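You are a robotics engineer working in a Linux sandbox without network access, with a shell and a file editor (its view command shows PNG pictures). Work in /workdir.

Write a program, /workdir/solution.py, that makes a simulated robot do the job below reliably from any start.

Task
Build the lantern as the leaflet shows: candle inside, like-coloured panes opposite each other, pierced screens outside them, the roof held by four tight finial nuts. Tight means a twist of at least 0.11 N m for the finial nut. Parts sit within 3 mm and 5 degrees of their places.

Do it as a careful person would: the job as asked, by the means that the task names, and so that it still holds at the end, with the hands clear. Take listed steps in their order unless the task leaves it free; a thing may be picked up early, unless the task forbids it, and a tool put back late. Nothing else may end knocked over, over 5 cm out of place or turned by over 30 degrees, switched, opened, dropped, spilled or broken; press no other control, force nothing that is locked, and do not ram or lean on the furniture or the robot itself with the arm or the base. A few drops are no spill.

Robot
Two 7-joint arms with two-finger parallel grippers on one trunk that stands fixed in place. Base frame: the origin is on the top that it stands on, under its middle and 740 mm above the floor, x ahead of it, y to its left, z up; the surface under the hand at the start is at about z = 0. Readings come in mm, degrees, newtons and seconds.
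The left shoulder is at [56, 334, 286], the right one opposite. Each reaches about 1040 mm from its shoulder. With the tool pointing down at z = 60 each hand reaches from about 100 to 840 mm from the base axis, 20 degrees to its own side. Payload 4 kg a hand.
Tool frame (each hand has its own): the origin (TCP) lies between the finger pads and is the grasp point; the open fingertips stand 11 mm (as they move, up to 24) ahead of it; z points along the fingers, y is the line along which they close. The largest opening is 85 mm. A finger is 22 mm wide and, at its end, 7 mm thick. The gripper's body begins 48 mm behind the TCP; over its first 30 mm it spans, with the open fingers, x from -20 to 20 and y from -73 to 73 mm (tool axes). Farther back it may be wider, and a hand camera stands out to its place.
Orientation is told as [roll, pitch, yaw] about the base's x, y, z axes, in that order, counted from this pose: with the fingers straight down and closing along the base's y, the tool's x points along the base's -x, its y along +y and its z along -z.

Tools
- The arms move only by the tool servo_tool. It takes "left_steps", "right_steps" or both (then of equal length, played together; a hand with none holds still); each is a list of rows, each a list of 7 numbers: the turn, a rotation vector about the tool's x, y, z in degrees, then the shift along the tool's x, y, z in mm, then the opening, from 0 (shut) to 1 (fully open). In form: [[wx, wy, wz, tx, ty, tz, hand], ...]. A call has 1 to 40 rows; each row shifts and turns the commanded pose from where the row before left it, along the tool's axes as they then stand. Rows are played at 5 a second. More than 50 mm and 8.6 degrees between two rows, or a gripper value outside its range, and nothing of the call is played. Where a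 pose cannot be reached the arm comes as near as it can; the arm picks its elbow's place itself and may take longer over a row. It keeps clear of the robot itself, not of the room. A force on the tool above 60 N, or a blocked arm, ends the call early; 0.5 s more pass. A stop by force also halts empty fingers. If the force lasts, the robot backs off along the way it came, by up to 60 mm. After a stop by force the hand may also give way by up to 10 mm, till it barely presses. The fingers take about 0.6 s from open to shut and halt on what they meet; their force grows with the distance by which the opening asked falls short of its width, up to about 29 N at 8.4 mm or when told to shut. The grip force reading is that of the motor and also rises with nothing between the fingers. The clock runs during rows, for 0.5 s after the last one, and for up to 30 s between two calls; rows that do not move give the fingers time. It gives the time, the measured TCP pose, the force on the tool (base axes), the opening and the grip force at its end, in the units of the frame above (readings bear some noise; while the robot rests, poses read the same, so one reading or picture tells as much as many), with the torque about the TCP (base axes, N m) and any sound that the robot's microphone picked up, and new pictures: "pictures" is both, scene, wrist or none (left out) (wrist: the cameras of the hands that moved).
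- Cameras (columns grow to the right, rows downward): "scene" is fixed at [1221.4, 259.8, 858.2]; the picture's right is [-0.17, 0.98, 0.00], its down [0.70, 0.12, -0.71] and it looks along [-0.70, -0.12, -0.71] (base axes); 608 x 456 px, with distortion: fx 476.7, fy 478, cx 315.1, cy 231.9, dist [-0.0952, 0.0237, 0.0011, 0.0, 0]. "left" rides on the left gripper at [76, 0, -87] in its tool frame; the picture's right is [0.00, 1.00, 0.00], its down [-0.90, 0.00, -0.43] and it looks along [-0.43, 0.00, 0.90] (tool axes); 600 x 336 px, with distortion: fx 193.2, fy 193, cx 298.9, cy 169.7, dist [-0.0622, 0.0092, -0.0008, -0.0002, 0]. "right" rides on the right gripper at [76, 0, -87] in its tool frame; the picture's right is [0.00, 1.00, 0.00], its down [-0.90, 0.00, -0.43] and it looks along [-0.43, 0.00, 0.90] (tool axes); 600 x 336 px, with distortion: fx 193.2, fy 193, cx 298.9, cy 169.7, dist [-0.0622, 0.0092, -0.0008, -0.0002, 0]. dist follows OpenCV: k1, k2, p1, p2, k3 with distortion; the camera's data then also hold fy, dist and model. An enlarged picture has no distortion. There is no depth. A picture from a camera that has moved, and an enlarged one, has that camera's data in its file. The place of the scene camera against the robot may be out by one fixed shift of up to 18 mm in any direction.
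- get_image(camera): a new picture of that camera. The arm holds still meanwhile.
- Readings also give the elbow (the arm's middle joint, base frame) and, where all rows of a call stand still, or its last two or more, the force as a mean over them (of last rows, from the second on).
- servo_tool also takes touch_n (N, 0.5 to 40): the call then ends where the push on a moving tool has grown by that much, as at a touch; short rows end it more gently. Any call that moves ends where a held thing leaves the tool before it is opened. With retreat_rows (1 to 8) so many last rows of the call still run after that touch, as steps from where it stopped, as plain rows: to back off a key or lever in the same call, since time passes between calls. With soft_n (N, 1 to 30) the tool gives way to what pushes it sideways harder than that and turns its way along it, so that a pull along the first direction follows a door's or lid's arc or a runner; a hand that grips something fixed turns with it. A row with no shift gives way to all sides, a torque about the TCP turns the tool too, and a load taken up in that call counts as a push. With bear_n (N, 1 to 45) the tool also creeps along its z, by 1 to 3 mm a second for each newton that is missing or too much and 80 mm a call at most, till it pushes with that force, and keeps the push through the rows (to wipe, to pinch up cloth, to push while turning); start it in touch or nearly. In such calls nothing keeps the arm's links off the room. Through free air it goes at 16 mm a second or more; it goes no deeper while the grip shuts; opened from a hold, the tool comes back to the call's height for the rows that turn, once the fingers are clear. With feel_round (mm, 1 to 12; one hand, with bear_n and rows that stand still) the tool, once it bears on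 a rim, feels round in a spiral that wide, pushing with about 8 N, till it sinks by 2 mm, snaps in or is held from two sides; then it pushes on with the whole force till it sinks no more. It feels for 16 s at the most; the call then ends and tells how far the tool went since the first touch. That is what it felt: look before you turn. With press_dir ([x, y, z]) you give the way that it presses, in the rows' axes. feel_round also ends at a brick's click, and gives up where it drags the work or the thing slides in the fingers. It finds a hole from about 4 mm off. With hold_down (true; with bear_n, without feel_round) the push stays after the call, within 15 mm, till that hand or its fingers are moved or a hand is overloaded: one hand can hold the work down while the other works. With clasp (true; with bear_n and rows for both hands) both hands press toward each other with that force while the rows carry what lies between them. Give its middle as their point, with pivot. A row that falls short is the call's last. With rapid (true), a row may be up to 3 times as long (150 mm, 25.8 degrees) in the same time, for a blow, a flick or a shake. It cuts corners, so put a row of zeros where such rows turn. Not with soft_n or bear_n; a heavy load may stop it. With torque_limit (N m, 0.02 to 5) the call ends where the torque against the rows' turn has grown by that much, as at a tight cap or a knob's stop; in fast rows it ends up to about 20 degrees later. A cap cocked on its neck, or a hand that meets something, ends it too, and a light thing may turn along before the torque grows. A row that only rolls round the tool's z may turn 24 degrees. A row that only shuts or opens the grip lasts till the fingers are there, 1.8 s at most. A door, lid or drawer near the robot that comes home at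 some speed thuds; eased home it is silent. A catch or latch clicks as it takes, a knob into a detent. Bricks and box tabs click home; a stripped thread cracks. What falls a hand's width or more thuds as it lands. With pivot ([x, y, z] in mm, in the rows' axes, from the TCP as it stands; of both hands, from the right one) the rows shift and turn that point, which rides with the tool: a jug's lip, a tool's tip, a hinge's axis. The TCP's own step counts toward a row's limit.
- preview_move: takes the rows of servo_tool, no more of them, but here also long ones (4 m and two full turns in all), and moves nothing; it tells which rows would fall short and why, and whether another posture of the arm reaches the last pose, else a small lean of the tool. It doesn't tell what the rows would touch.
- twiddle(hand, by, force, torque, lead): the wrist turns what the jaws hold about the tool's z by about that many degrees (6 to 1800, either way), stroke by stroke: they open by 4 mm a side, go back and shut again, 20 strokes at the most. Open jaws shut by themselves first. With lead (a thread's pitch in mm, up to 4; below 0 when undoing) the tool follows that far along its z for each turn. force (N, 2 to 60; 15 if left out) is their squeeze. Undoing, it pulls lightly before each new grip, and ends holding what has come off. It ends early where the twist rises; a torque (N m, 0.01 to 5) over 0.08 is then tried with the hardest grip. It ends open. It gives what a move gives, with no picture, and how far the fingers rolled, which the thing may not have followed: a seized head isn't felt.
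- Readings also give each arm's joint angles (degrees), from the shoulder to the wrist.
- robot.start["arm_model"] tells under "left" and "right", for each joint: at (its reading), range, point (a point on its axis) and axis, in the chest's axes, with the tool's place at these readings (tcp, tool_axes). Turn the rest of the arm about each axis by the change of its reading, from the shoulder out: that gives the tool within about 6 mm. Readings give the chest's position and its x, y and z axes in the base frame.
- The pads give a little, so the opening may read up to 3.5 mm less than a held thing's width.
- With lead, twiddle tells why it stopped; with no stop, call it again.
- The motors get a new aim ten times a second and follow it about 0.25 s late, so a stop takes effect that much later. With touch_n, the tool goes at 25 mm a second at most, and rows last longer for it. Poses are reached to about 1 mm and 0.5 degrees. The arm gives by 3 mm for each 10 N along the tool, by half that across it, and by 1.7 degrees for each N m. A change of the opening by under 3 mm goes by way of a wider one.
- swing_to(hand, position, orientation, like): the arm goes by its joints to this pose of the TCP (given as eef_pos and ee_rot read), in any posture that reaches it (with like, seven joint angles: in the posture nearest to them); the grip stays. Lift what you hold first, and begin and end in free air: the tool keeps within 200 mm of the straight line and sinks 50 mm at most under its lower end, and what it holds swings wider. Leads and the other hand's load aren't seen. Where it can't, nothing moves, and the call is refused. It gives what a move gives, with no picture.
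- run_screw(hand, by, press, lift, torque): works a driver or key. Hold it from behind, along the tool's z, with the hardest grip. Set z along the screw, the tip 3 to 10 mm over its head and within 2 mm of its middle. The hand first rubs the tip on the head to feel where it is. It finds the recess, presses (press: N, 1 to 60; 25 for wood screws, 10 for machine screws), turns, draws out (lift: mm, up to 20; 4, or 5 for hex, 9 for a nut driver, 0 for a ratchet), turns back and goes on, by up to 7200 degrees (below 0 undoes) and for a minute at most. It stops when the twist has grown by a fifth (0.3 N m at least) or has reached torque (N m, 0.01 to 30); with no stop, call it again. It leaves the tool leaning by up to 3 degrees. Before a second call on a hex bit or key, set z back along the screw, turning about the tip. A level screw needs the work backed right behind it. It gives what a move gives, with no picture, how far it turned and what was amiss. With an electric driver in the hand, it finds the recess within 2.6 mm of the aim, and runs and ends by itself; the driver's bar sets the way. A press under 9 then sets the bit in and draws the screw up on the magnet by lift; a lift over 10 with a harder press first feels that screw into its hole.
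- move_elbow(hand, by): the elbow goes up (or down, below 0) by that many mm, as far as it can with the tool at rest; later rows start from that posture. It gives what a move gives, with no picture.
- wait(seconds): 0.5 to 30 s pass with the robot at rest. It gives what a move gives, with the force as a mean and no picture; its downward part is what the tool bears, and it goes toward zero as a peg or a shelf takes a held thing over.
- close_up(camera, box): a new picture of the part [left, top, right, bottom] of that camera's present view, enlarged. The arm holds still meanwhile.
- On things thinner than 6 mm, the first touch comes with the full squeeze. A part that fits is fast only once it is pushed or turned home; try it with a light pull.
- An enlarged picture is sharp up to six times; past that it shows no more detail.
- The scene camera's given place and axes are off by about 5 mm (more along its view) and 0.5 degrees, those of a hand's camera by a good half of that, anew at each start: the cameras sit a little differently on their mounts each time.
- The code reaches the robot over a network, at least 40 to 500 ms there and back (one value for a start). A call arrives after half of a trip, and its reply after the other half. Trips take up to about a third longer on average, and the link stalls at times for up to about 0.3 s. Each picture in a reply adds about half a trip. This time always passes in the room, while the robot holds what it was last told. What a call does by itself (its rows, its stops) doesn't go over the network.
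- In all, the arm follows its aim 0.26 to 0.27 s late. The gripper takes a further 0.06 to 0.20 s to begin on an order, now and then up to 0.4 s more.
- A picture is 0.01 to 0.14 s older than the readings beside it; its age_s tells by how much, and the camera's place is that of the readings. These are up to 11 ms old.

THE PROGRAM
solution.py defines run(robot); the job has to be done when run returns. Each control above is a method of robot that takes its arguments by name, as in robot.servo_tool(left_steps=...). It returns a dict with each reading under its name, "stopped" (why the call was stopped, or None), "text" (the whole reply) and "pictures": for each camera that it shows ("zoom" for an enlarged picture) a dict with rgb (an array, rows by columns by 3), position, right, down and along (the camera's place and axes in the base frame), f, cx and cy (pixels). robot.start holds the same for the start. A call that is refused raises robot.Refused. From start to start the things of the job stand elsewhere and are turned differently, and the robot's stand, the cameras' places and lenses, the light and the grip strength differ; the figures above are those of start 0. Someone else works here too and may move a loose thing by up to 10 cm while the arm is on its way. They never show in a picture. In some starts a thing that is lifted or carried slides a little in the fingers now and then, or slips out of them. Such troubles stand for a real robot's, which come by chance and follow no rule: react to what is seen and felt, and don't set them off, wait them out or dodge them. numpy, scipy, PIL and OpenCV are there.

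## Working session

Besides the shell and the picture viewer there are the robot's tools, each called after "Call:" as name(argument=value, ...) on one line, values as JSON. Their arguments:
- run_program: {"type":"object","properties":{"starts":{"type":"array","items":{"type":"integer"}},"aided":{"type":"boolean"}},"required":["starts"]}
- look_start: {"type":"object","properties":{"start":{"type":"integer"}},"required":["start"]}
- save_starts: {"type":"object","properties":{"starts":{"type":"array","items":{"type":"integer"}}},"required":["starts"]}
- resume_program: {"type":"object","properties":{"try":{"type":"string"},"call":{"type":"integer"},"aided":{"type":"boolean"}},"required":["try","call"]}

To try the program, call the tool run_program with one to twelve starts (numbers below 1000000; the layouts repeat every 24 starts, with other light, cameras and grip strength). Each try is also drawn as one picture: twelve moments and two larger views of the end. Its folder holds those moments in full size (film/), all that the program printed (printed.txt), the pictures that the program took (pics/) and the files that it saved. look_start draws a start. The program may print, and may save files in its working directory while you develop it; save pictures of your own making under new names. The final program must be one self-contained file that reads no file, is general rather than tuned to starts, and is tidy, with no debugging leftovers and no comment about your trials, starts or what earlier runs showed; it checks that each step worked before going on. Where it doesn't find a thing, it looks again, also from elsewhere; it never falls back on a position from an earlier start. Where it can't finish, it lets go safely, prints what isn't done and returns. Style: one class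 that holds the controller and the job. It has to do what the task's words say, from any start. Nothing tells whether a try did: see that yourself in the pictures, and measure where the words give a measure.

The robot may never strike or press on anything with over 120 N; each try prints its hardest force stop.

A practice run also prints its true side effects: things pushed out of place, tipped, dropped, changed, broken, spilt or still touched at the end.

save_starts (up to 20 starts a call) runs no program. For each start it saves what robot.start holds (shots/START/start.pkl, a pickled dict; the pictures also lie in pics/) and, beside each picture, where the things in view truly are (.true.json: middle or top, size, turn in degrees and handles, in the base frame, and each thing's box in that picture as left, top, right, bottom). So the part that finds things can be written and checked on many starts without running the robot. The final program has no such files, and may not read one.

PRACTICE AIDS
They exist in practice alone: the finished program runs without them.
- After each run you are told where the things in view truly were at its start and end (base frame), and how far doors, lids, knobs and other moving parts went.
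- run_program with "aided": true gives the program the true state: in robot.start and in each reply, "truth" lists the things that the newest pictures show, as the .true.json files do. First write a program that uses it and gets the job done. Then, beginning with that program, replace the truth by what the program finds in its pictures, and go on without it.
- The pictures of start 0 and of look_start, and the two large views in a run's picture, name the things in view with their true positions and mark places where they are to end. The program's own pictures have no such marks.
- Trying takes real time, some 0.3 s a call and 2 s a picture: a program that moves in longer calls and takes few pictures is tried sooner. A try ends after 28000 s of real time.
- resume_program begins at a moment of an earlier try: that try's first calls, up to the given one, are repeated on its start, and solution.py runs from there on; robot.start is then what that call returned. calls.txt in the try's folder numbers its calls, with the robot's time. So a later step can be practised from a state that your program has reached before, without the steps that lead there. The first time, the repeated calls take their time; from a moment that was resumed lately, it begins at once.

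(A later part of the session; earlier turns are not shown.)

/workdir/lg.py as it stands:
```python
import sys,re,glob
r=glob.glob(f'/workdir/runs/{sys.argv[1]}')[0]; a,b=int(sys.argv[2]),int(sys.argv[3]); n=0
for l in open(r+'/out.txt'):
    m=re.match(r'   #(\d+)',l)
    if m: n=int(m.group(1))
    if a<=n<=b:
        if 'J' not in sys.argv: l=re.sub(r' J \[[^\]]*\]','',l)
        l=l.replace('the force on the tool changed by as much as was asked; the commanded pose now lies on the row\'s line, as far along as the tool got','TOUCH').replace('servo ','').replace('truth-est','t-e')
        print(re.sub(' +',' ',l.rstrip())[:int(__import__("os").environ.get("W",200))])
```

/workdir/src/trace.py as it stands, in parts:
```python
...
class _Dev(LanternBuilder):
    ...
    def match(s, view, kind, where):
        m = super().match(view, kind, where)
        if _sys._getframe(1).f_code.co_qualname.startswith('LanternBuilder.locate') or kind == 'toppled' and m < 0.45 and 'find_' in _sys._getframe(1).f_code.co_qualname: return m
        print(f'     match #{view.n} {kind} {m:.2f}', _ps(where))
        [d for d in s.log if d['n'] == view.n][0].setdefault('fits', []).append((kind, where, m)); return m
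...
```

```bash
cd /workdir; W=200 python3 lg.py 040_start110 421 450 J | grep -v match; echo; grep -H -B6 "  probe -[12]" runs/040_*/out.txt | sed 's/ J \[[^]]*\]//' | cut -c1-200; echo; grep -h " move_ " runs/040_*/out.txt runs/038_*/out.txt | sed 's/ o .* J / J /' | cut -c1-170
```

```text
 #421 1404s l [655.7, 286.0, 296.0] [-0.1, 0.0, -156.3] o 85.4 F [0.0, -0.1, -0.2] J [ -2 43 -16 46 11 92 -33]
 inspect left nut True [758.4 204.6 8. ] y0.0 t0.0
 choose nut ('take tw-34 lean0 hold', '[ 0. 0. 24.] y180.0 t180.0', False) 0.1s
 #423 1409s l [758.0, 202.8, 256.9] [-6.2, 7.4, 128.8] o 35.3 F [-0.6, 0.0, 0.9] J [ 5 57 -24 28 21 88 35]
 #424 1410s move_ l [757.9, 202.6, 257.2] [-6.2, 7.4, 128.8] o 35.3 F [0.1, -0.4, 0.1] J [ 8 56 -10 28 9 87 38] left hand out of reach, approached as far as the arm can: row 1
 #425 1412s l [760.9, 205.5, 91.6] [-0.6, 0.8, 129.2] o 35.3 F [0.9, 0.2, 1.2] J [ 8 70 -9 26 8 83 39]
 confirm nut True [0.1 0.3 0. ]
 #427 1414s l [759.5, 206.2, 84.4] [-0.4, -0.1, 130.1] o 35.3 F [-0.4, -0.6, 0.5] J [ 8 71 -9 25 9 84 38]
 #428 1418s l [758.0, 204.4, 32.2] [0.1, -0.1, 130.1] o 35.3 F [-0.5, -0.1, 0.4] J [ 8 74 -9 29 8 78 37]
 #429 1419s l [758.1, 204.5, 32.4] [0.1, -0.1, 130.1] o 21.7 F [-0.6, -0.2, 0.9] J [ 8 74 -9 29 8 78 37]
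 confirm nut True [-0.4 -0.2 0. ]
 #431 1421s l [761.0, 205.3, 61.5] [-0.4, 0.4, 130.1] o 0.0 F [1.5, 0.0, 7.7] J [ 8 72 -9 28 8 80 38]
nut 4: the nut slipped out of the fingers
 #432 1423s l [749.4, 206.2, 67.7] [1.2, -0.7, 130.1] o 0.0 F [-1.1, -0.2, -4.5] J [ 8 71 -9 28 8 82 38] stopped in row 3 (left hand): the held thing left the tool; the commanded pose is now the measu
the left arm was stopped on its way
 #433 1427s l [433.6, 400.7, 390.0] [0.0, 2.3, 179.8] o 0.0 F [-0.6, 0.0, -0.5] J [-11 7 0 83 0 87 12]
the left arm could not get to [440. 400. 376.]
 #434 1428s l [440.1, 399.2, 376.3] [0.4, 0.1, -179.7] o 0.0 F [0.2, 0.1, 0.5] J [-11 10 0 83 0 87 11]
 #435 1430s r [339.8, -369.7, 375.3] [0.0, -0.1, 179.9] o 0.3 F [-0.3, -0.1, 0.7] J [ 1 -4 8 98 1 86 7]
STEP set_nut [] # 435 cpu 26
 #436 1433s l [671.3, 121.5, 293.3] [0.0, 0.9, 160.8] o 85.2 F [-1.1, -0.2, -0.2] J [ 17 52 -6 27 5 100 -1]
 #438 1436s l [703.5, 315.2, 294.2] [0.1, 0.9, 178.6] o 85.2 F [0.9, 1.3, -0.1] J [ 0 52 -3 28 3 99 -1]
 inspect left nut True [758.4 207.3 8. ] y0.0 t0.0
 choose nut ('take tw-54 lean0 hold', '[ 0. 0. 24.] y180.0 t180.0', False) 0.0s
 #440 1440s l [759.8, 207.9, 253.2] [-8.2, 4.6, 109.0] o 35.0 F [-0.1, 0.1, 0.0] J [ 7 56 -12 27 10 87 58]
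 #441 1441s move_ l [759.8, 207.9, 253.3] [-8.2, 4.6, 109.0] o 35.0 F [0.1, 0.1, 0.1] J [ 7 56 -12 27 10 87 58] left hand out of reach, approached as far as the arm can: row 1
 #442 1443s l [759.2, 207.0, 93.4] [-1.0, 0.5, 109.4] o 35.0 F [0.2, -0.3, 0.3] J [ 8 69 -11 28 10 83 58]
 confirm nut True [0. 0.3 0. ]
 #444 1445s l [758.6, 207.2, 84.1] [-0.1, -0.1, 109.9] o 35.0 F [0.4, -0.3, 0.4] J [ 8 71 -11 25 10 84 58]
 #445 1448s l [758.4, 206.4, 32.0] [-0.1, -0.1, 109.9] o 35.0 F [-0.5, -0.4, 0.0] J [ 8 73 -11 29 11 78 57]
 #446 1450s l [758.3, 206.4, 32.2] [-0.1, -0.1, 109.9] o 21.7 F [1.5, 0.3, 0.4] J [ 8 73 -11 29 11 78 57]
 confirm nut True [-0.7 -0.1 0. ]
 #448 1452s l [758.7, 206.7, 52.9] [-0.1, -0.1, 109.9] o 21.7 F [0.7, -0.3, -0.3] J [ 8 72 -11 28 10 80 57]
 regard nut slid 0.7
 #450 1458s l [427.3, 112.7, 225.9] [0.2, 0.1, 123.3] o 21.7 F [1.5, 0.3, 0.0] J [ 18 22 -16 96 6 63 20]
 confirm stud True [-0.3 -1.9 0. ]
 regard nut slid 2.4

runs/040_start96/out.txt-   #209 452s servo r [427.3, 131.2, 167.5] [-0.2, 0.2, -106.4] o 14.1 F [0.1, 0.1, 0.5] 
runs/040_start96/out.txt-   #210 455s servo r [428.1, 131.4, 220.3] [-0.2, 0.2, -106.4] o 14.1 F [-0.5, -0.1, -0.4] 
runs/040_start96/out.txt-   #211 456s servo r [428.0, 131.4, 220.1] [-0.2, 0.2, -106.4] o 0.0 F [-0.4, -0.1, -0.6] 
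runs/040_start96/out.txt-   #212 459s servo r [432.6, 129.4, 173.5] [-0.3, 0.2, -106.4] o 0.0 F [0.9, -0.1, -0.6] 
runs/040_start96/out.txt-   #213 462s servo r [433.4, 130.7, 163.5] [-0.1, 0.3, -106.5] o 0.0 F [1.6, -0.8, 2.7] 
runs/040_start96/out.txt-   #214 463s servo r [431.8, 132.4, 191.1] [-0.2, 0.2, -106.4] o 0.0 F [-0.4, 0.0, -0.2] 
runs/040_start96/out.txt:  probe -2.0

   #261 646s move_ l [565.7, -32.3, 255.4] [-2.6, -9.8, 115.3] J [ 38  57  -2  26   8 105  27] left hand out of reach, approached as far as the arm can: row 1
   #280 588s move_ l [625.7, -12.8, 256.6] [1.9, -7.5, -129.8] J [ 29  55   8  27 -14  97 -77] left hand out of reach, approached as far as the arm can: row 1
   #334 858s move_ l [753.4, 250.1, 253.3] [-2.0, 8.1, 160.5] J [ 5 54 -6 31  5 86 11] left hand out of reach, approached as far as the arm can: row 1
   #369 1100s move_ l [710.4, 49.8, 256.0] [-19.9, -10.8, 103.7] J [32 57 -3 28 24 88 46] left hand out of reach, approached as far as the arm can: row 1
   #392 1145s move_ l [596.5, 214.0, 256.1] [3.8, -22.1, -169.1] J [  7  53   1  36 -12 110 -20] left hand out of reach, approached as far as the arm can: row 1
   #467 1457s move_ l [811.9, 190.8, 254.8] [1.3, 19.3, 174.0] J [ 9 56 -6 29  6 76 -6] left hand out of reach, approached as far as the arm can: row 1
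   #299 769s move_ l [685.3, 98.5, 255.8] [-1.8, 1.1, 103.8] J [ 13  57 -34  28  29  96  48] left hand out of reach, approached as far as the arm can: row 1
   #333 1006s move_ l [735.7, 155.6, 254.3] [-5.7, 4.2, 111.0] J [12 56 -8 27  7 90 52] left hand out of reach, approached as far as the arm can: row 1
   #368 1243s move_ l [778.3, 264.8, 256.2] [-1.5, 11.6, 151.7] J [ 3 56 -4 27  0 86 24] left hand out of reach, approached as far as the arm can: row 1
   #291 853s move_ l [642.1, 30.9, 255.1] [0.0, -0.1, 94.5] J [ 24  55 -13  29  10  96  55] left hand out of reach, approached as far as the arm can: row 1
   #325 1098s move_ l [720.7, 307.8, 254.9] [-0.8, 0.5, 124.3] J [ -2  56 -15  28  13  96  50] left hand out of reach, approached as far as the arm can: row 1
   #360 1345s move_ l [741.8, 101.9, 257.2] [-22.8, 4.3, 141.8] J [ 25  58 -10  27  31  88   8] left hand out of reach, approached as far as the arm can: row 1
   #370 1366s move_ l [585.7, 251.5, 288.2] [35.8, 59.7, -65.7] J [  49   47   22   76   46   86 -140] left hand out of reach, approached as far as the arm can: row 1
   #55 105s move_ l [736.2, 431.7, 197.4] [-0.9, 0.3, 131.8] J [-9 60 -3 28  3 91 56] left hand out of reach, approached as far as the arm can: row 1
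   #328 874s move_ l [683.9, 86.8, 254.7] [-2.0, 1.4, 103.2] J [ 17  56 -20  28  17  95  51] left hand out of reach, approached as far as the arm can: row 1
   #362 1121s move_ l [767.5, 368.4, 256.3] [-6.7, 6.9, 139.2] J [-5 55 -9 29  8 87 41] left hand out of reach, approached as far as the arm can: row 1
   #397 1365s move_ l [753.0, 144.4, 258.3] [-2.2, 11.9, 130.9] J [  8  57 -23  27  15  86  30] left hand out of reach, approached as far as the arm can: row 1
   #424 1410s move_ l [757.9, 202.6, 257.2] [-6.2, 7.4, 128.8] J [  8  56 -10  28   9  87  38] left hand out of reach, approached as far as the arm can: row 1
   #441 1441s move_ l [759.8, 207.9, 253.3] [-8.2, 4.6, 109.0] J [  7  56 -12  27  10  87  58] left hand out of reach, approached as far as the arm can: row 1
   #344 1070s move_ l [717.6, 168.9, 256.2] [-0.1, 3.3, 162.9] J [12 56 -8 26  7 94  1] left hand out of reach, approached as far as the arm can: row 1
   #379 1315s move_ l [807.7, 244.7, 257.2] [3.6, 19.9, -160.1] J [  4  54 -18  35  23  74 -35] left hand out of reach, approached as far as the arm can: row 1
   #356 1280s move_ l [750.7, 256.9, 255.1] [-5.1, 3.9, 121.4] J [  1  58 -25  26  22  92  47] left hand out of reach, approached as far as the arm can: row 1
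   #311 684s move_ l [730.3, 272.8, 256.6] [-2.2, 2.0, 123.0] J [ 4 55 -5 28  4 94 51] left hand out of reach, approached as far as the arm can: row 1
   #346 929s move_ l [744.8, 210.3, 255.1] [-4.2, 5.4, 131.2] J [ 9 56 -5 28  4 90 38] left hand out of reach, approached as far as the arm can: row 1
   #380 1166s move_ l [713.5, 60.9, 254.1] [3.6, 8.8, 179.8] J [ 19  55 -13  30  11  86 -25] left hand out of reach, approached as far as the arm can: row 1
   #415 1415s move_ l [750.2, 100.4, 256.6] [-1.5, 12.6, 141.4] J [17 56  1 27 -4 85 22] left hand out of reach, approached as far as the arm can: row 1
   #323 1002s move_ l [721.6, 201.7, 255.9] [-3.0, 1.9, 112.9] J [  9  55 -10  29   9  93  54] left hand out of reach, approached as far as the arm can: row 1
   #358 1243s move_ l [733.9, 85.3, 255.0] [-3.1, 12.0, 120.5] J [17 55 -2 30 -4 84 41] left hand out of reach, approached as far as the arm can: row 1
   #55 91s move_ l [722.8, 283.2, 198.3] [0.1, -0.3, 141.8] J [ 7 57 10 35 -8 89 37] left hand out of reach, approached as far as the arm can: row 1
   #404 1289s move_ l [766.9, 173.4, 254.8] [-9.4, 8.8, 116.9] J [13 54  4 31 -4 82 51] left hand out of reach, approached as far as the arm can: row 1
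   #460 1306s move_ l [697.7, 48.9, 256.3] [-5.7, 4.1, 101.1] J [ 20  57 -16  26  14  91  51] left hand out of reach, approached as far as the arm can: row 1
   #495 1555s move_ l [771.4, 321.6, 254.9] [-8.5, 5.1, 119.0] J [-1 56 -7 28  6 86 58] left hand out of reach, approached as far as the arm can: row 1
   #530 1805s move_ l [751.7, 119.0, 255.5] [-1.2, 12.2, 141.5] J [ 12  56 -13  27   8  85  20] left hand out of reach, approached as far as the arm can: row 1
   #55 102s move_ l [727.5, 308.2, 197.5] [0.1, 0.0, 121.8] J [ 0 58 -5 34  4 89 55] left hand out of reach, approached as far as the arm can: row 1
   #328 1040s move_ l [752.0, 167.0, 257.5] [-0.5, 9.4, 161.8] J [ 11  56 -11  26   9  88   2] left hand out of reach, approached as far as the arm can: row 1
   #383 1320s move_ l [771.6, 109.8, 256.0] [0.0, 15.3, 152.3] J [ 10  60 -32  25  26  84   5] left hand out of reach, approached as far as the arm can: row 1
   #277 649s move_ l [542.2, 320.1, 255.2] [5.5, -32.0, -159.6] J [ -8  49  -4  49 -11 111 -18] left hand out of reach, approached as far as the arm can: row 1
   #287 671s move_ l [506.7, 312.0, 283.2] [-12.3, 46.5, 43.0] J [-28  46 -21  64 -21 104 141] left hand out of reach, approached as far as the arm can: row 1
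   #397 1466s move_ l [715.3, 376.5, 255.0] [0.1, -0.2, 124.5] J [ -7  56 -14  27  12  98  56] left hand out of reach, approached as far as the arm can: row 1
   #252 576s move_ l [566.0, -31.5, 256.2] [-2.6, -9.5, 115.3] J [ 39  56   0  27   6 105  28] left hand out of reach, approached as far as the arm can: row 1
   #251 574s move_ l [625.7, -12.4, 255.4] [1.8, -7.4, -129.8] J [ 27  56  -3  28  -6  97 -79] left hand out of reach, approached as far as the arm can: row 1
   #305 855s move_ l [755.6, 249.6, 256.0] [-6.6, 4.8, 120.0] J [  4  55 -11  29  10  88  50] left hand out of reach, approached as far as the arm can: row 1
   #340 1112s move_ l [732.1, 84.5, 255.2] [-5.5, 12.5, 95.6] J [ 12  57 -17  27   5  87  64] left hand out of reach, approached as far as the arm can: row 1
   #363 1158s move_ l [581.8, 187.5, 254.7] [-4.0, -22.0, 141.2] J [ 19  51  -7  40  16 108  18] left hand out of reach, approached as far as the arm can: row 1
   #386 1206s move_ l [584.5, 181.6, 255.1] [-4.6, -21.6, 139.9] J [ 19  52 -10  40  19 108  17] left hand out of reach, approached as far as the arm can: row 1
   #416 1261s move_ l [550.6, 160.7, 255.2] [7.3, -23.1, 113.4] J [ 21  50  -9  45  16 109  38] left hand out of reach, approached as far as the arm can: row 1
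   #426 1282s move_ l [562.1, 197.4, 287.8] [14.6, 37.7, -62.8] J [  42   47   22   54   19  101 -135] left hand out of reach, approached as far as the arm can: row 1
   #473 1558s move_ l [813.9, 186.9, 256.0] [1.2, 19.6, 173.8] J [ 9 57 -6 28  6 76 -6] left hand out of reach, approached as far as the arm can: row 1
   #282 832s move_ l [686.3, 96.8, 255.7] [-1.5, 1.1, 103.6] J [ 18  56 -12  27  10  96  53] left hand out of reach, approached as far as the arm can: row 1
   #316 1080s move_ l [735.7, 158.6, 255.6] [-6.3, 4.5, 110.8] J [  7  58 -34  28  30  90  46] left hand out of reach, approached as far as the arm can: row 1
   #339 1128s move_ l [772.3, 187.0, 255.7] [-0.3, 12.5, 162.0] J [  6  57 -20  28  17  84   2] left hand out of reach, approached as far as the arm can: row 1
   #395 1466s move_ l [776.9, 266.1, 256.0] [-1.5, 11.7, 151.8] J [ 3 56 -3 28 -1 85 24] left hand out of reach, approached as far as the arm can: row 1
   #425 1523s move_ l [725.4, 268.0, 254.6] [-0.5, 2.1, 171.0] J [ 5 55 -1 28  1 95  4] left hand out of reach, approached as far as the arm can: row 1
   #442 1558s move_ l [723.7, 274.7, 253.3] [-1.0, 1.3, 167.4] J [ 5 55 -2 28  2 96  7] left hand out of reach, approached as far as the arm can: row 1
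   #452 1579s move_ l [540.4, 261.7, 283.5] [28.4, 58.3, -63.1] J [  46   45   16   76   42   94 -142] left hand out of reach, approached as far as the arm can: row 1
   #283 868s move_ l [643.5, 31.7, 255.3] [0.0, -0.2, 94.7] J [ 20  57 -33  28  28  98  50] left hand out of reach, approached as far as the arm can: row 1
   #317 1116s move_ l [722.9, 305.2, 255.7] [-1.1, 0.7, 124.0] J [ -1  56 -15  28  13  96  50] left hand out of reach, approached as far as the arm can: row 1
   #352 1368s move_ l [742.8, 103.0, 255.4] [-22.8, 4.5, 141.0] J [ 22  58 -24  29  42  88   5] left hand out of reach, approached as far as the arm can: row 1
   #362 1390s move_ l [580.6, 245.7, 289.7] [28.2, 59.4, -66.8] J [  40   48    7   68   50   98 -140] left hand out of reach, approached as far as the arm can: row 1
   #54 125s move_ l [735.7, 432.9, 197.4] [-0.7, 0.6, 131.8] J [-10  60  -8  28   6  91  55] left hand out of reach, approached as far as the arm can: row 1
   #284 899s move_ l [686.1, 83.9, 255.5] [-2.3, 1.4, 103.4] J [ 17  57 -22  27  19  96  50] left hand out of reach, approached as far as the arm can: row 1
   #318 1149s move_ l [767.6, 368.9, 256.3] [-7.8, 5.4, 129.4] J [-5 56 -9 28  8 87 51] left hand out of reach, approached as far as the arm can: row 1
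   #354 1416s move_ l [754.7, 144.9, 256.2] [-2.5, 11.9, 130.9] J [11 56 -8 28  2 85 34] left hand out of reach, approached as far as the arm can: row 1
   #54 100s move_ l [728.4, 418.2, 199.0] [0.2, -0.1, 132.1] J [-12  60 -19  29  16  92  51] left hand out of reach, approached as far as the arm can: row 1
   #323 1028s move_ l [715.6, 165.2, 255.1] [-2.8, 2.2, 113.0] J [13 55 -4 28  3 93 52] left hand out of reach, approached as far as the arm can: row 1
   #340 1058s move_ l [720.8, 169.3, 254.9] [-3.6, 2.6, 112.3] J [13 55 -4 29  3 92 53] left hand out of reach, approached as far as the arm can: row 1
   #375 1306s move_ l [814.4, 255.3, 255.9] [0.0, 18.4, 162.2] J [ -1  58 -24  28  18  78   8] left hand out of reach, approached as far as the arm can: row 1
   #353 1252s move_ l [749.4, 256.0, 255.1] [-4.4, 4.7, 131.0] J [ 4 56 -9 27  8 91 41] left hand out of reach, approached as far as the arm can: row 1
   #251 579s move_ l [730.1, 271.9, 256.3] [-2.1, 2.0, 123.0] J [  2  56 -13  27  10  95  49] left hand out of reach, approached as far as the arm can: row 1
   #286 826s move_ l [745.0, 210.1, 257.4] [-6.0, 3.5, 111.1] J [ 8 56 -8 27  7 90 57] left hand out of reach, approached as far as the arm can: row 1
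   #320 1066s move_ l [715.9, 63.0, 256.7] [4.8, 7.8, -170.2] J [ 20  56 -12  27  10  88 -34] left hand out of reach, approached as far as the arm can: row 1
   #355 1324s move_ l [749.1, 103.5, 254.9] [-1.4, 12.7, 141.4] J [ 14  56 -13  28   8  84  19] left hand out of reach, approached as far as the arm can: row 1
   #314 1027s move_ l [722.7, 199.6, 256.6] [-3.3, 1.9, 113.0] J [  9  55 -10  29   9  93  53] left hand out of reach, approached as far as the arm can: row 1
   #349 1282s move_ l [734.9, 83.9, 254.7] [-3.0, 12.0, 120.1] J [ 14  56 -16  28   8  85  38] left hand out of reach, approached as far as the arm can: row 1
   #54 113s move_ l [722.7, 282.8, 199.6] [-0.2, 0.1, 122.0] J [  0  57 -15  36  12  88  50] left hand out of reach, approached as far as the arm can: row 1
   #369 1379s move_ l [766.9, 171.8, 255.1] [-9.5, 8.6, 116.6] J [11 55 -3 30  2 82 50] left hand out of reach, approached as far as the arm can: row 1
   #392 1430s move_ l [572.5, 219.2, 256.4] [-3.9, -23.7, 144.6] J [ 19  50   2  44  10 108  20] left hand out of reach, approached as far as the arm can: row 1
   #283 773s move_ l [708.7, 132.8, 257.3] [-3.7, 1.9, 102.7] J [ 14  56 -14  28  12  93  57] left hand out of reach, approached as far as the arm can: row 1
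   #317 1010s move_ l [707.5, 36.8, 255.5] [-8.0, 5.5, 99.0] J [ 21  56 -15  28  13  87  53] left hand out of reach, approached as far as the arm can: row 1
   #352 1254s move_ l [799.0, 243.6, 256.0] [0.5, 15.4, 173.0] J [ 5 56 -6 27  4 81 -1] left hand out of reach, approached as far as the arm can: row 1
```

```bash
cd /workdir; cat > /tmp/pr.py <<'E'
import re,glob,numpy as np
rows=[]
for f in sorted(glob.glob('runs/03[3-8]_*/out.txt')+glob.glob('runs/04*_*/out.txt')):
    kind=None; calls=[]; frame=None
    for l in open(f):
        m=re.match(r"STEP (\w+) \[(.*)\]",l)
        if m and m.group(1)!='sweep':
            kind=m.group(2).split(',')[0].strip("'") if m.group(1)=='set_sheet' else None
            side=int(m.group(2).split(',')[1]) if kind else None
        m=re.match(r"\s+match #\d+ frame \S+ \[\s*(\S+)\s+(\S+)\s+\S+\s*\] y(\S+)",l)
        if m: frame=[float(x) for x in m.groups()]
        m=re.match(r"   #(\d+) \S+ servo \w (\[.*?\]) (\[.*?\]) o (\S+) F (\[.*?\])",l)
        if m: calls.append((np.array(eval(m.group(2))),float(m.group(4)),eval(m.group(5))))
        m=re.match(r"  probe (\S+)",l)
        if m and kind and len(calls)>6 and 12<calls[-6][1]<16:
            a=np.radians(frame[2]+side+90); o=np.array([np.cos(a),np.sin(a),0]); c=np.array([*frame[:2],0])
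            r=57.9 if kind=='screen' else 50.8
            rows.append((f.split('/')[1],kind,(calls[-6][0]-c)@o-r,(calls[-3][0]-c)@o-r,(calls[-2][0]-c)@o-r,float(m.group(1)),calls[-2][2][2]))
for k in ('screen','pane'):
    R=[r for r in rows if k in r[1]]; A=np.array([r[2:] for r in R])
    print(k,len(R),'mean',A.mean(0).round(2),'sd',A.std(0).round(2))
    for r in sorted(R,key=lambda r:-r[4])[:10]+sorted(R,key=lambda r:r[4])[:6]: print('  ',r[0],np.round(r[2:],1))
    print(' lowest gaps'); 
    for r in sorted(R,key=lambda r:r[5])[:5]: print('  ',r[0],np.round(r[2:],1))
E
python3 /tmp/pr.py
```

```text
screen 143 mean [-0.08  3.55  3.55  0.18  1.57] sd [0.65 0.68 0.83 0.22 0.77]
   040_start96 [-0.4  5.2  5.6 -2.   2.7]
   040_start114 [-0.4  4.3  5.3  0.4  2. ]
   040_start111 [-0.4  4.9  5.3  0.2  1.3]
   038_start95 [0.1 4.4 5.1 0.3 1.6]
   040_start109 [-0.3  4.1  5.1  0.   1.5]
   038_start88 [0.1 3.8 5.  0.2 1.5]
   038_start87 [-0.3  4.5  5.   0.2  1.3]
   037_start5 [-0.9  3.5  4.9  0.   2.2]
   038_start83 [-0.5  4.8  4.9  0.3  1.5]
   040_start115 [0.9 3.6 4.8 0.2 1.4]
   036_start72 [0.4 2.4 1.6 0.2 1.8]
   038_start88 [-0.1  2.2  1.6  0.2  1.2]
   040_start109 [-1.4  2.6  1.7  0.2  2. ]
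   040_start106 [1.2 2.5 1.8 0.1 1.6]
   037_start7 [-0.6  3.9  1.9  0.3  1.6]
   037_start4 [0.5 2.8 2.1 0.  0.5]
 lowest gaps
   040_start96 [-0.4  5.2  5.6 -2.   2.7]
   036_start51 [ 1.4  2.8  4.6 -0.2  6.1]
   037_start12 [ 0.1  3.8  3.3 -0.2  4.7]
   036_start51 [-0.1  4.8  4.   0.   1.8]
   036_start72 [-0.2  3.5  3.8  0.   1.6]
pane 176 mean [0.02 3.47 3.52 0.22 1.57] sd [0.6  0.52 0.69 0.16 1.1 ]
   036_start73 [-0.2  4.6  5.2  0.3  1.9]
   040_start96 [0.1 4.2 5.  0.3 1.4]
   037_start1 [0.2 4.1 4.9 0.2 1.3]
   035_start6 [-0.7  3.8  4.8  0.2  2.3]
   037_start4 [0.5 4.2 4.7 0.2 1.7]
   035_start6 [-0.7  3.7  4.6  0.3  1.7]
   035_start3 [-1.1  3.2  4.6 -0.3  4.5]
   040_start110 [0.  3.9 4.6 0.4 1.4]
   034_start13 [-0.3  3.7  4.6 -0.3  5. ]
   037_start7 [-0.4  3.2  4.6  0.2  1.4]
   040_start96 [-1.7  2.3  1.6  0.1  0.3]
   035_start4 [-1.9  2.9  2.1  0.3  1.1]
   036_start72 [0.8 3.3 2.1 0.2 1.5]
   040_start112 [-0.5  2.9  2.3  0.2  1.4]
   040_start114 [0.1 3.8 2.3 0.3 2. ]
   037_start12 [0.4 2.9 2.4 0.4 1.9]
 lowest gaps
   040_start112 [-0.1  2.8  4.4 -0.4  6. ]
   033_start0 [-0.3  3.7  4.4 -0.3  5. ]
   034_start13 [-0.3  3.7  4.6 -0.3  5. ]
   035_start3 [-1.1  3.2  4.6 -0.3  4.5]
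   036_start51 [-0.5  3.7  4.5 -0.3  6.7]
```

```bash
cd /workdir; W=170 python3 lg.py 040_start93 150 270 | grep -v "match\|^ #.*close" | cut -c1-170 | head -130
```

```text
 #151 347s r [187.5, -138.0, 164.8] [-0.2, 0.2, -50.8] o 26.7 F [0.6, 0.0, 0.7]
 #152 351s r [188.1, -138.9, 113.3] [0.2, 0.1, -50.9] o 26.7 F [0.7, 0.1, -0.3]
 #153 353s r [187.1, -139.1, 113.4] [-0.3, -0.4, -51.1] o 3.1 F [-1.5, -3.0, 0.6]
 #154 354s r [187.7, -139.6, 133.2] [-0.3, -0.2, -51.1] o 3.1 F [-1.9, -1.4, -1.2]
 #155 357s r [206.7, -130.8, 307.8] [0.3, 0.1, -71.8] o 0.0 F [-1.0, -0.1, 0.2] stopped in row 7 (right hand): the held thing left the tool; the commanded pose is now the
orange pane 2: the orange pane slipped out of the fingers
 #156 358s l [442.2, 401.6, 374.8] [0.4, 0.3, 179.9] o 0.0 F [0.7, 0.8, 0.2]
 #157 363s r [339.2, -369.2, 376.6] [0.2, 0.1, -179.8] o 0.0 F [-0.7, -0.3, 0.2]
STEP set_sheet ['orange pane', 180] # 157 cpu 26
 #158 364s l [442.2, 401.6, 374.8] [0.4, 0.3, 179.9] o 0.0 F [-1.1, 0.7, -0.1]
 #159 368s r [257.2, -175.5, 313.5] [0.2, -0.2, 110.0] o 85.3 F [0.4, 0.3, 0.1]
 #161 370s r [276.1, -71.4, 311.3] [0.1, 0.1, 126.6] o 85.3 F [-0.1, -0.4, -0.1]
 #163 378s r [215.4, -30.2, 311.8] [0.1, -0.1, -14.3] o 85.3 F [-0.6, -0.1, 0.2]
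 #165 381s r [125.9, -88.3, 313.3] [-0.3, -0.2, 2.4] o 85.3 F [0.1, 0.7, 0.3]
 #167 403s l [442.2, 401.6, 374.8] [0.4, 0.3, 179.9] o 0.0 F [0.1, -1.1, 0.2]
 #168 410s r [113.7, -91.4, 79.8] [38.5, -5.0, -160.3] o 35.0 F [1.2, -0.2, -0.1]
 #169 413s r [118.3, -121.5, 41.0] [38.4, -5.0, -160.3] o 35.0 F [0.4, 0.8, 0.3] stopped in row 14 (right hand): TOUCH
 #170 415s r [119.6, -121.2, 41.9] [38.5, -5.0, -160.3] o 35.0 F [-0.4, 0.3, 0.2]
 #171 417s r [112.2, -92.6, 81.4] [38.4, -5.0, -160.2] o 35.0 F [0.3, -0.4, 0.9]
orange pane 2: the fingers don't get round the orange pane
 #172 418s l [442.2, 401.6, 374.8] [0.4, 0.3, 179.9] o 0.0 F [-0.7, 0.6, 0.0]
 #173 423s r [343.2, -371.6, 374.7] [-0.1, -0.1, -179.9] o 35.0 F [-0.1, 0.4, -0.3]
STEP set_sheet ['orange pane', 180] # 173 cpu 47
 #174 424s l [442.2, 401.6, 374.8] [0.4, 0.3, 179.9] o 0.0 F [0.1, -0.3, -0.3]
 #175 427s r [263.6, -179.4, 314.2] [0.2, -0.2, 109.1] o 85.6 F [-1.1, -0.1, 0.0]
 #177 430s r [227.5, -76.2, 313.9] [0.3, 0.1, 131.6] o 85.6 F [-0.3, 0.2, 0.2]
 #179 438s r [158.5, -42.9, 312.3] [0.0, 0.1, -4.5] o 85.6 F [0.1, -0.1, 0.9]
 #181 441s r [58.5, -78.6, 314.4] [0.1, 0.1, 18.2] o 85.6 F [-0.3, 0.1, 0.1]
 #183 461s l [442.1, 401.6, 374.8] [0.4, 0.3, 179.9] o 0.0 F [0.1, 0.1, 0.7]
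 #184 464s r [135.0, -76.8, 92.7] [-36.9, 5.4, 19.8] o 35.1 F [0.1, -0.6, 0.2]
 #185 468s r [139.0, -107.8, 49.4] [-36.8, 5.4, 19.8] o 35.1 F [-0.9, -0.6, -0.9] stopped in row 16 (right hand): TOUCH
 #186 470s r [139.7, -107.8, 49.4] [-36.7, 5.5, 19.9] o 35.5 F [-1.6, 0.7, 0.0]
 #187 472s r [138.7, -106.7, 50.3] [-37.5, 5.5, 19.6] o 11.1 F [-4.8, 4.0, 1.8]
 #188 473s r [140.1, -111.7, 52.3] [-37.4, 5.3, 20.0] o 10.5 F [-4.1, 3.0, 4.1]
 #189 475s r [141.3, -114.6, 59.6] [-37.6, 5.1, 19.7] o 9.0 F [-1.1, -1.9, 2.1]
 #190 476s r [141.3, -113.8, 65.6] [-37.5, 5.2, 19.8] o 7.9 F [-0.3, -2.1, 1.3]
 #191 478s r [141.2, -112.5, 73.4] [-37.4, 5.3, 19.8] o 7.2 F [-1.0, -1.0, 2.1]
 #192 480s r [139.9, -112.4, 82.9] [-37.3, 5.3, 19.9] o 6.2 F [-0.8, -0.8, 2.1]
 #193 482s r [141.3, -112.2, 90.8] [-37.1, 5.2, 20.3] o 5.6 F [-1.2, -1.2, 0.5]
 #194 483s r [140.6, -112.4, 96.6] [-37.1, 5.2, 20.3] o 4.9 F [0.6, -0.2, 1.2]
 #195 485s r [141.7, -112.3, 105.4] [-37.0, 5.2, 20.3] o 4.6 F [-0.5, 0.7, 0.4]
 #196 487s r [142.2, -112.5, 115.3] [-36.8, 5.2, 20.4] o 3.3 F [0.4, -0.4, 0.0]
 #197 488s r [141.2, -112.7, 123.4] [-36.8, 5.2, 20.4] o 3.3 F [-0.2, -0.4, -0.6]
 #198 490s r [141.0, -112.8, 129.9] [-36.8, 5.3, 19.9] o 3.3 F [0.5, 0.6, -0.2]
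 #199 492s r [139.8, -112.5, 138.8] [-36.8, 5.2, 19.9] o 3.1 F [-0.6, 0.7, 0.4]
 #200 493s r [140.0, -112.7, 145.5] [-36.8, 5.3, 19.9] o 3.1 F [0.2, 0.4, -0.9]
 #201 495s r [141.9, -112.4, 154.0] [-36.8, 5.3, 19.9] o 3.1 F [0.6, 0.0, 0.3]
 #202 497s r [141.1, -113.1, 163.3] [-36.9, 5.3, 19.9] o 0.3 F [-0.7, 0.4, -0.1]
 #203 498s r [141.0, -113.1, 163.1] [-36.9, 5.3, 19.9] o 0.3 F [0.2, -0.1, -0.2] stopped in row 1 (right hand): the held thing left the tool; the commanded pose is now th
 #204 500s r [140.6, -112.4, 179.2] [-36.9, 5.3, 19.9] o 0.3 F [0.6, -0.4, -1.2]
 #205 501s r [140.8, -112.2, 186.3] [-37.3, 5.3, 19.9] o 0.3 F [0.6, 0.8, -0.5]
 #206 503s r [141.0, -112.9, 194.7] [-37.4, 5.3, 19.9] o 0.3 F [-1.4, 0.7, 0.8]
 #207 505s r [140.7, -111.7, 203.8] [-37.1, 5.3, 20.2] o 0.3 F [0.4, -0.8, -0.8]
 #208 506s r [141.6, -111.6, 211.7] [-37.1, 5.3, 20.2] o 0.3 F [0.3, -0.3, -0.8]
 #209 508s r [140.7, -111.8, 218.7] [-37.1, 5.3, 20.2] o 0.3 F [0.1, 0.2, 0.0]
 #210 510s r [140.6, -112.9, 226.8] [-37.1, 5.3, 20.2] o 0.3 F [-0.4, -0.7, 0.2]
 #211 511s r [140.7, -113.0, 234.8] [-37.1, 5.3, 20.2] o 0.3 F [0.2, -0.2, -0.3]
 #212 513s r [140.8, -112.3, 243.1] [-37.1, 5.3, 20.2] o 0.3 F [0.0, -0.4, 0.8]
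 #213 514s r [140.1, -112.1, 250.8] [-37.1, 5.3, 20.2] o 0.3 F [-0.3, 0.2, 0.2]
 #214 516s r [140.1, -112.1, 250.7] [-37.1, 5.3, 20.2] o 0.3 F [0.3, -0.2, -0.4]
orange pane 2: the fingers missed the orange pane
 #215 517s l [442.2, 401.6, 374.8] [0.4, 0.3, 179.9] o 0.0 F [-0.5, 0.0, 1.3]
 #216 525s r [338.9, -371.0, 374.6] [-0.1, 0.0, -179.9] o 0.3 F [-0.3, -0.9, 0.0]
 #217 531s swing r [340.2, -369.8, 375.8] [0.1, 0.0, 179.9] o 0.3 F [0.2, -0.7, 0.3]
STEP set_sheet ['orange pane', 180] # 217 cpu 67
 #218 532s l [442.2, 401.6, 374.8] [0.4, 0.3, 179.9] o 0.0 F [-0.2, 0.4, 0.3]
 #219 536s r [263.5, -182.7, 314.1] [0.2, -0.2, 108.9] o 85.5 F [0.0, 0.5, -0.2]
 #221 538s r [229.2, -78.4, 314.8] [0.0, 0.0, 131.1] o 85.5 F [0.1, -0.5, -0.2]
 #223 546s r [157.5, -43.3, 311.8] [0.2, 0.0, -4.4] o 85.5 F [0.5, 0.4, 0.1]
 #225 549s r [57.4, -78.1, 313.8] [0.0, -0.3, 18.2] o 85.5 F [0.6, 0.5, -0.1]
 #227 569s l [442.2, 401.6, 374.8] [0.4, 0.3, 179.9] o 0.0 F [0.7, 0.8, 0.2]
 #228 574s r [173.9, -34.6, 90.2] [-44.8, -23.2, -40.3] o 21.4 F [-1.4, -0.2, 0.0]
 #229 578s r [158.9, -80.5, 50.9] [-44.8, -23.2, -40.3] o 21.4 F [0.7, -0.8, 0.2]
 #230 580s r [158.3, -80.2, 53.1] [-45.8, -22.8, -40.0] o 12.0 F [0.5, 0.3, 4.8]
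 #231 581s r [158.5, -79.5, 60.7] [-46.1, -22.8, -39.8] o 10.3 F [-0.6, -0.6, 3.8]
 #232 583s r [158.1, -79.5, 67.1] [-46.1, -22.9, -39.8] o 9.2 F [-0.6, -0.7, 3.7]
 #233 584s r [159.5, -79.4, 75.1] [-45.3, -22.9, -40.0] o 7.8 F [-1.0, -0.4, 3.9]
 #234 586s r [159.7, -78.6, 83.6] [-45.3, -22.9, -40.0] o 6.3 F [-1.2, -0.3, 3.8]
 #235 587s r [157.9, -79.3, 90.6] [-45.3, -22.9, -40.0] o 5.2 F [-0.9, -1.0, 3.4]
 #236 589s r [158.5, -78.3, 98.5] [-44.6, -23.2, -40.3] o 3.7 F [-0.6, -0.8, 2.5]
 #237 591s r [158.8, -78.1, 106.7] [-44.1, -23.5, -40.5] o 3.4 F [-0.6, 0.4, -0.5]
 #238 593s r [159.7, -79.1, 114.7] [-44.1, -23.5, -40.5] o 3.4 F [0.6, 0.1, 0.5]
 #239 594s r [158.6, -78.7, 122.1] [-44.6, -23.2, -40.3] o 3.4 F [-0.3, 0.0, 0.2]
 #240 596s r [158.7, -79.2, 132.0] [-44.6, -23.2, -40.3] o 3.4 F [0.3, -1.0, -0.6]
 #241 598s r [158.3, -78.5, 138.6] [-44.6, -23.2, -40.3] o 3.4 F [0.2, -0.1, -0.2]
 #242 599s r [158.4, -79.8, 146.4] [-44.6, -23.2, -40.3] o 3.4 F [0.0, 0.3, -1.3]
 #243 601s r [157.7, -77.8, 154.4] [-44.5, -23.2, -40.3] o 3.4 F [-0.1, -0.4, -1.3]
 #244 603s r [158.8, -78.0, 162.1] [-45.3, -23.3, -40.0] o 3.4 F [0.3, 0.0, -1.0]
 #245 605s r [158.5, -78.0, 170.0] [-45.3, -23.3, -40.0] o 3.4 F [1.1, -0.6, -0.9]
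 #246 606s r [158.7, -79.2, 179.0] [-45.3, -23.3, -40.0] o 3.4 F [0.1, -0.8, -0.6]
 #247 608s r [158.7, -79.1, 186.6] [-45.3, -23.3, -40.0] o 3.4 F [-0.1, -0.2, 0.4]
 #248 610s r [160.2, -77.7, 195.4] [-45.3, -23.3, -40.0] o 3.4 F [-0.1, 0.5, -0.8]
 #249 611s r [159.5, -78.1, 202.5] [-44.5, -23.1, -40.3] o 3.4 F [0.0, -0.8, 0.3]
 #250 613s r [158.3, -78.4, 210.5] [-45.1, -23.2, -40.6] o 3.4 F [0.6, -0.1, -0.3]
 #251 614s r [158.5, -78.6, 218.6] [-45.1, -23.3, -40.6] o 3.4 F [0.6, -0.1, -0.2]
 #252 616s r [159.1, -78.3, 226.7] [-45.1, -23.2, -40.1] o 3.4 F [-0.2, -0.6, -0.6]
 #253 618s r [159.3, -79.9, 234.4] [-45.1, -23.2, -40.1] o 3.4 F [0.1, 0.0, -1.2]
 #254 620s r [158.9, -79.1, 242.1] [-45.1, -23.2, -40.1] o 3.4 F [-0.5, 0.6, 0.1]
 #255 621s r [157.7, -79.1, 250.1] [-45.1, -23.2, -40.1] o 3.4 F [0.2, 0.4, 0.1]
 #256 623s r [157.7, -79.2, 249.9] [-45.1, -23.2, -40.1] o 3.4 F [0.0, 0.2, -1.3]
 #257 628s r [500.9, -75.2, 331.3] [-0.1, 70.1, -90.1] o 3.4 F [-0.3, -0.2, -0.1]
 #258 633s l [362.3, 152.5, 338.5] [1.1, -80.6, -91.2] o 26.0 F [0.1, 0.7, 0.2]
 #260 637s l [640.8, 150.5, 338.9] [0.3, -80.5, -90.3] o 26.0 F [0.7, -0.1, 0.1]
 #262 640s l [503.6, 102.0, 331.4] [2.9, -80.1, -93.0] o 26.0 F [0.2, -0.5, 0.2]
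 #263 641s l [503.0, 95.1, 331.2] [2.8, -80.1, -92.9] o 26.0 F [0.4, 0.6, -0.6]
 #264 645s l [503.5, 45.1, 321.1] [2.8, -80.1, -92.9] o 26.0 F [1.1, 0.2, 0.9]
 #265 647s l [502.6, 45.0, 321.3] [0.1, -80.3, -90.6] o 3.1 F [-3.0, -0.5, 0.3]
 #266 648s r [500.5, -74.9, 331.0] [0.0, 70.1, -90.3] o 25.9 F [0.2, -0.1, -0.1]
 #267 651s r [499.1, -132.1, 351.9] [0.0, 70.1, -90.3] o 25.9 F [0.0, -0.6, 0.0]
 #268 656s r [340.0, -370.8, 374.1] [-0.1, 0.0, -180.0] o 25.9 F [-0.3, -0.6, 0.5]
 #269 662s swing r [340.5, -370.4, 375.7] [-0.2, 0.0, -179.8] o 25.9 F [-0.4, -0.2, 0.2]
 #270 666s l [506.9, -13.0, 304.1] [0.3, -0.5, -160.4] o 3.1 F [-0.2, -0.9, -0.2]
 confirm frame True [ 0.4 -0.1 0. ]
```

View /workdir/runs/040_start93/film.png

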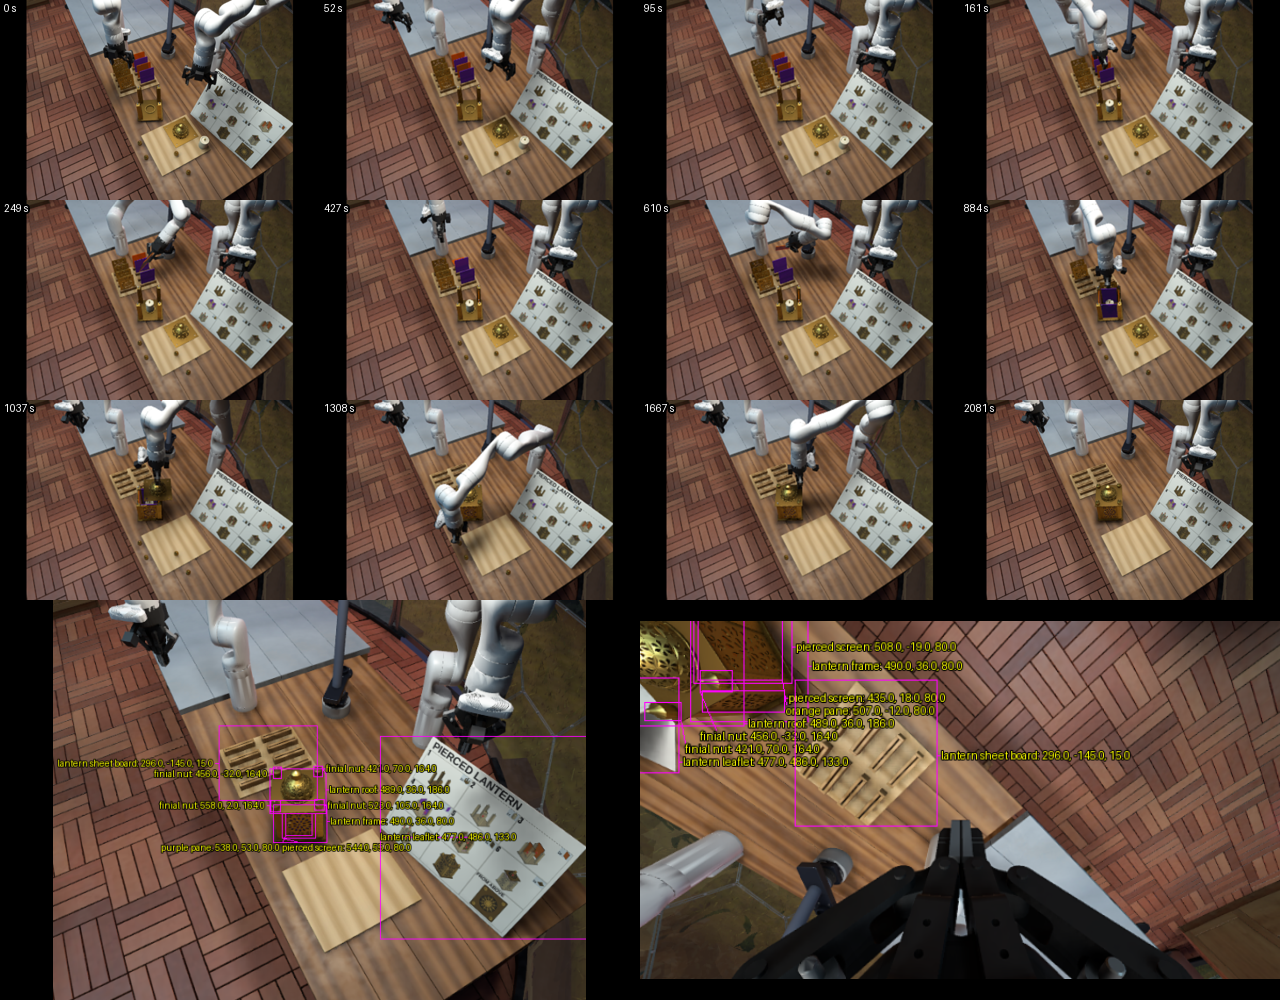

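```bash
cd /workdir; for d in runs/02[4-9]_* runs/03*_* runs/04*_*; do [ -f $d/printed.txt ] || continue; x=$(grep -c "class _Exp" $d/solution.py); n=$(grep -ci "\(pane\|screen\) slipped" $d/printed.txt); e=$(tail -1 $d/printed.txt | cut -c1-60); u=$(grep -c "no finger gets" $d/printed.txt); if [ "$x" = 0 ] && { [ $n -gt 0 ] || ! echo "$e" | grep -q built; }; then echo "$(basename $d) sheet-slips=$n nofinger=$u | $e"; fi; done; echo; for b in 024 025 026 027 028 029 030 031 032 033 034 035 036 037 038 039 040; do echo -n "$b:$(ls -d runs/${b}_* 2>/dev/null | wc -l)/exp$(cat runs/${b}_*/solution.py 2>/dev/null| grep -c 'class _Exp') "; done; echo; grep -l "no finger gets" runs/*/printed.txt runs/*/out.txt; cat src/x_fall.py
```

```text
025_start51 sheet-slips=1 nofinger=0 | Not done: screen 4, the roof, nut 1, tightening nut 1, nut 2
027_start68 sheet-slips=0 nofinger=0 | Not done: nut 4, tightening nut 4 802 calls
027_start69 sheet-slips=0 nofinger=0 | Not done: nut 4, tightening nut 4 451 calls
030_start69 sheet-slips=1 nofinger=0 | Not done: screen 3, screen 4, the roof, nut 1, tightening nu
030_start72 sheet-slips=1 nofinger=0 | Not done: screen 3, screen 4, the roof, nut 1, tightening nu
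030_start73 sheet-slips=1 nofinger=0 | Not done: orange pane 2, purple pane 1, purple pane 2, scree
036_start72 sheet-slips=1 nofinger=0 | The lantern is built. 482 calls
039_start97 sheet-slips=1 nofinger=0 | The lantern is built.
040_start113 sheet-slips=1 nofinger=0 | The lantern is built. 463 calls
040_start93 sheet-slips=2 nofinger=0 | The lantern is built. 578 calls

024:10/exp10 025:12/exp0 026:6/exp6 027:12/exp0 028:6/exp6 029:6/exp6 030:12/exp0 031:12/exp12 032:1/exp1 033:4/exp4 034:3/exp3 035:6/exp6 036:4/exp0 037:8/exp8 038:12/exp0 039:12/exp0 040:12/exp0 
runs/033_start0/printed.txt
runs/034_start0/printed.txt
runs/034_start18/printed.txt
runs/035_start2/printed.txt
runs/035_start3/printed.txt
runs/035_start7/printed.txt
runs/035_start8/printed.txt
runs/037_start11/printed.txt
runs/037_start4/printed.txt
runs/037_start9/printed.txt
runs/033_start0/out.txt
runs/034_start0/out.txt
runs/034_start18/out.txt
runs/035_start2/out.txt
runs/035_start3/out.txt
runs/035_start7/out.txt
runs/035_start8/out.txt
runs/037_start11/out.txt
runs/037_start4/out.txt
runs/037_start9/out.txt
class _Exp(_Dev):
    SKIP = False
    def build(s):
        S = list(super().steps()); s.doom = False
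        s.rng = np.random.default_rng(_SEED + int(abs(s.robot.start['left_eef_pos'][0]) * 100 + s.robot.start['pictures']['left']['f'] * 1000))
        S[0][1](); s.strike_off(s.first('candle'))
        doomed = [2 + s.rng.integers(4), 6 + s.rng.integers(4), 2 + s.rng.integers(8)]
        for i in range(2, max(doomed) + 1):
            name, step = S[i]; s.doom = i in doomed
            for k in range(5):
                try:
                    step()
                    if k: print('OK', name, 'after', k, 'upside down', sum(t['tilt'] > 170 for t in s.view.truth), file=_OUT)
                    break
                except s.troubles as e:
                    print(name, e)
                    if not s.recover(): print('ABORT', file=_OUT); return
                    if 'no finger' in str(e) or 'not found' in str(e) or k == 3: k = 4
                    if k == 4:
                        print('FAILED', name, file=_OUT); s.strike_off(s.first(step.args[0])); break
    def find(s, hand, thing):
        if thing.kind in SHEETS and thing.home is not None:
            raise RuntimeError('not found')
        else: super().find(hand, thing)
    def follow(s, hand, path):
        if not (s.doom and s.load[hand]): return super().follow(hand, path)
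        s.doom = False; k = s.rng.integers(1, 5); steps = [inv(a) @ b for a, b in zip(path, path[1:k + 4])]
        rows = [[*turn_of(t).tolist(), *place_of(t).tolist(), 0.0 if i < k else 0.1] for i, t in enumerate(steps)]
        s.note(hand, s.robot.servo_tool(right_steps=rows)); s.load[hand] = None
        raise RuntimeError('practice drop')
    def find_toppled(s, hand, sheet, aside):
        home = sheet.home; ok = super().find_toppled(hand, sheet, aside); print('  toppled', ok, _ps(sheet.pose)); s.versus('', sheet.kind, sheet.pose)
        T = [t for t in s.view.truth if sheet.kind in t['name'] and 2 < t['tilt'] < 178]
        print('  toppled', ok, s.robot.n, sheet.kind, [(t['tilt'], t.get('foot_top_z'), round(norm(t['centre'] - s.middle(sheet)))) for t in T], file=_OUT); return ok
    def pinch_up(s, sheet):
        w = sheet.pose
        try: return super().pinch_up(sheet)
        finally:
            if s.misses: print('  pinch at', place_of(sheet.hold), 'slant %.0f tilt %.0f' % (np.degrees(np.arcsin((inv(w) @ s.misses[-1])[1, 2])), 180 - tilt_of(s.misses[-1])), s.robot.n, file=_OUT)
    def move(s, hand, goal, pace=30, **k):
        r = super().move(hand, goal, pace, **k)
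        if _sys._getframe(1).f_code.co_name == 'pinch_up' and pace == 4:
            s.cnt = 0 if k else s.cnt + 1
            if s.cnt in (0, 14): s.peek(hand); print('     rack', [(t['centre'], t['yaw']) for t in s.view.truth if 'sheet board' in t['name']])
        return r
    def plan_meeting(s, giver):
        w, end = super().plan_meeting(giver); print('  meet', giver, 'foot' if end[2, 2] < 0 else 'top', 'tilts %.0f %.0f' % (180 - tilt_of(w @ s.load[giver].hold), 180 - tilt_of(w @ end @ s.grasp(105))), s.robot.n, file=_OUT); return w, end
    def peek(s, hand):
        s.snap(hand, carry(s.tool(hand), (0, 0, 40)), 90)
_SEED = 2
```

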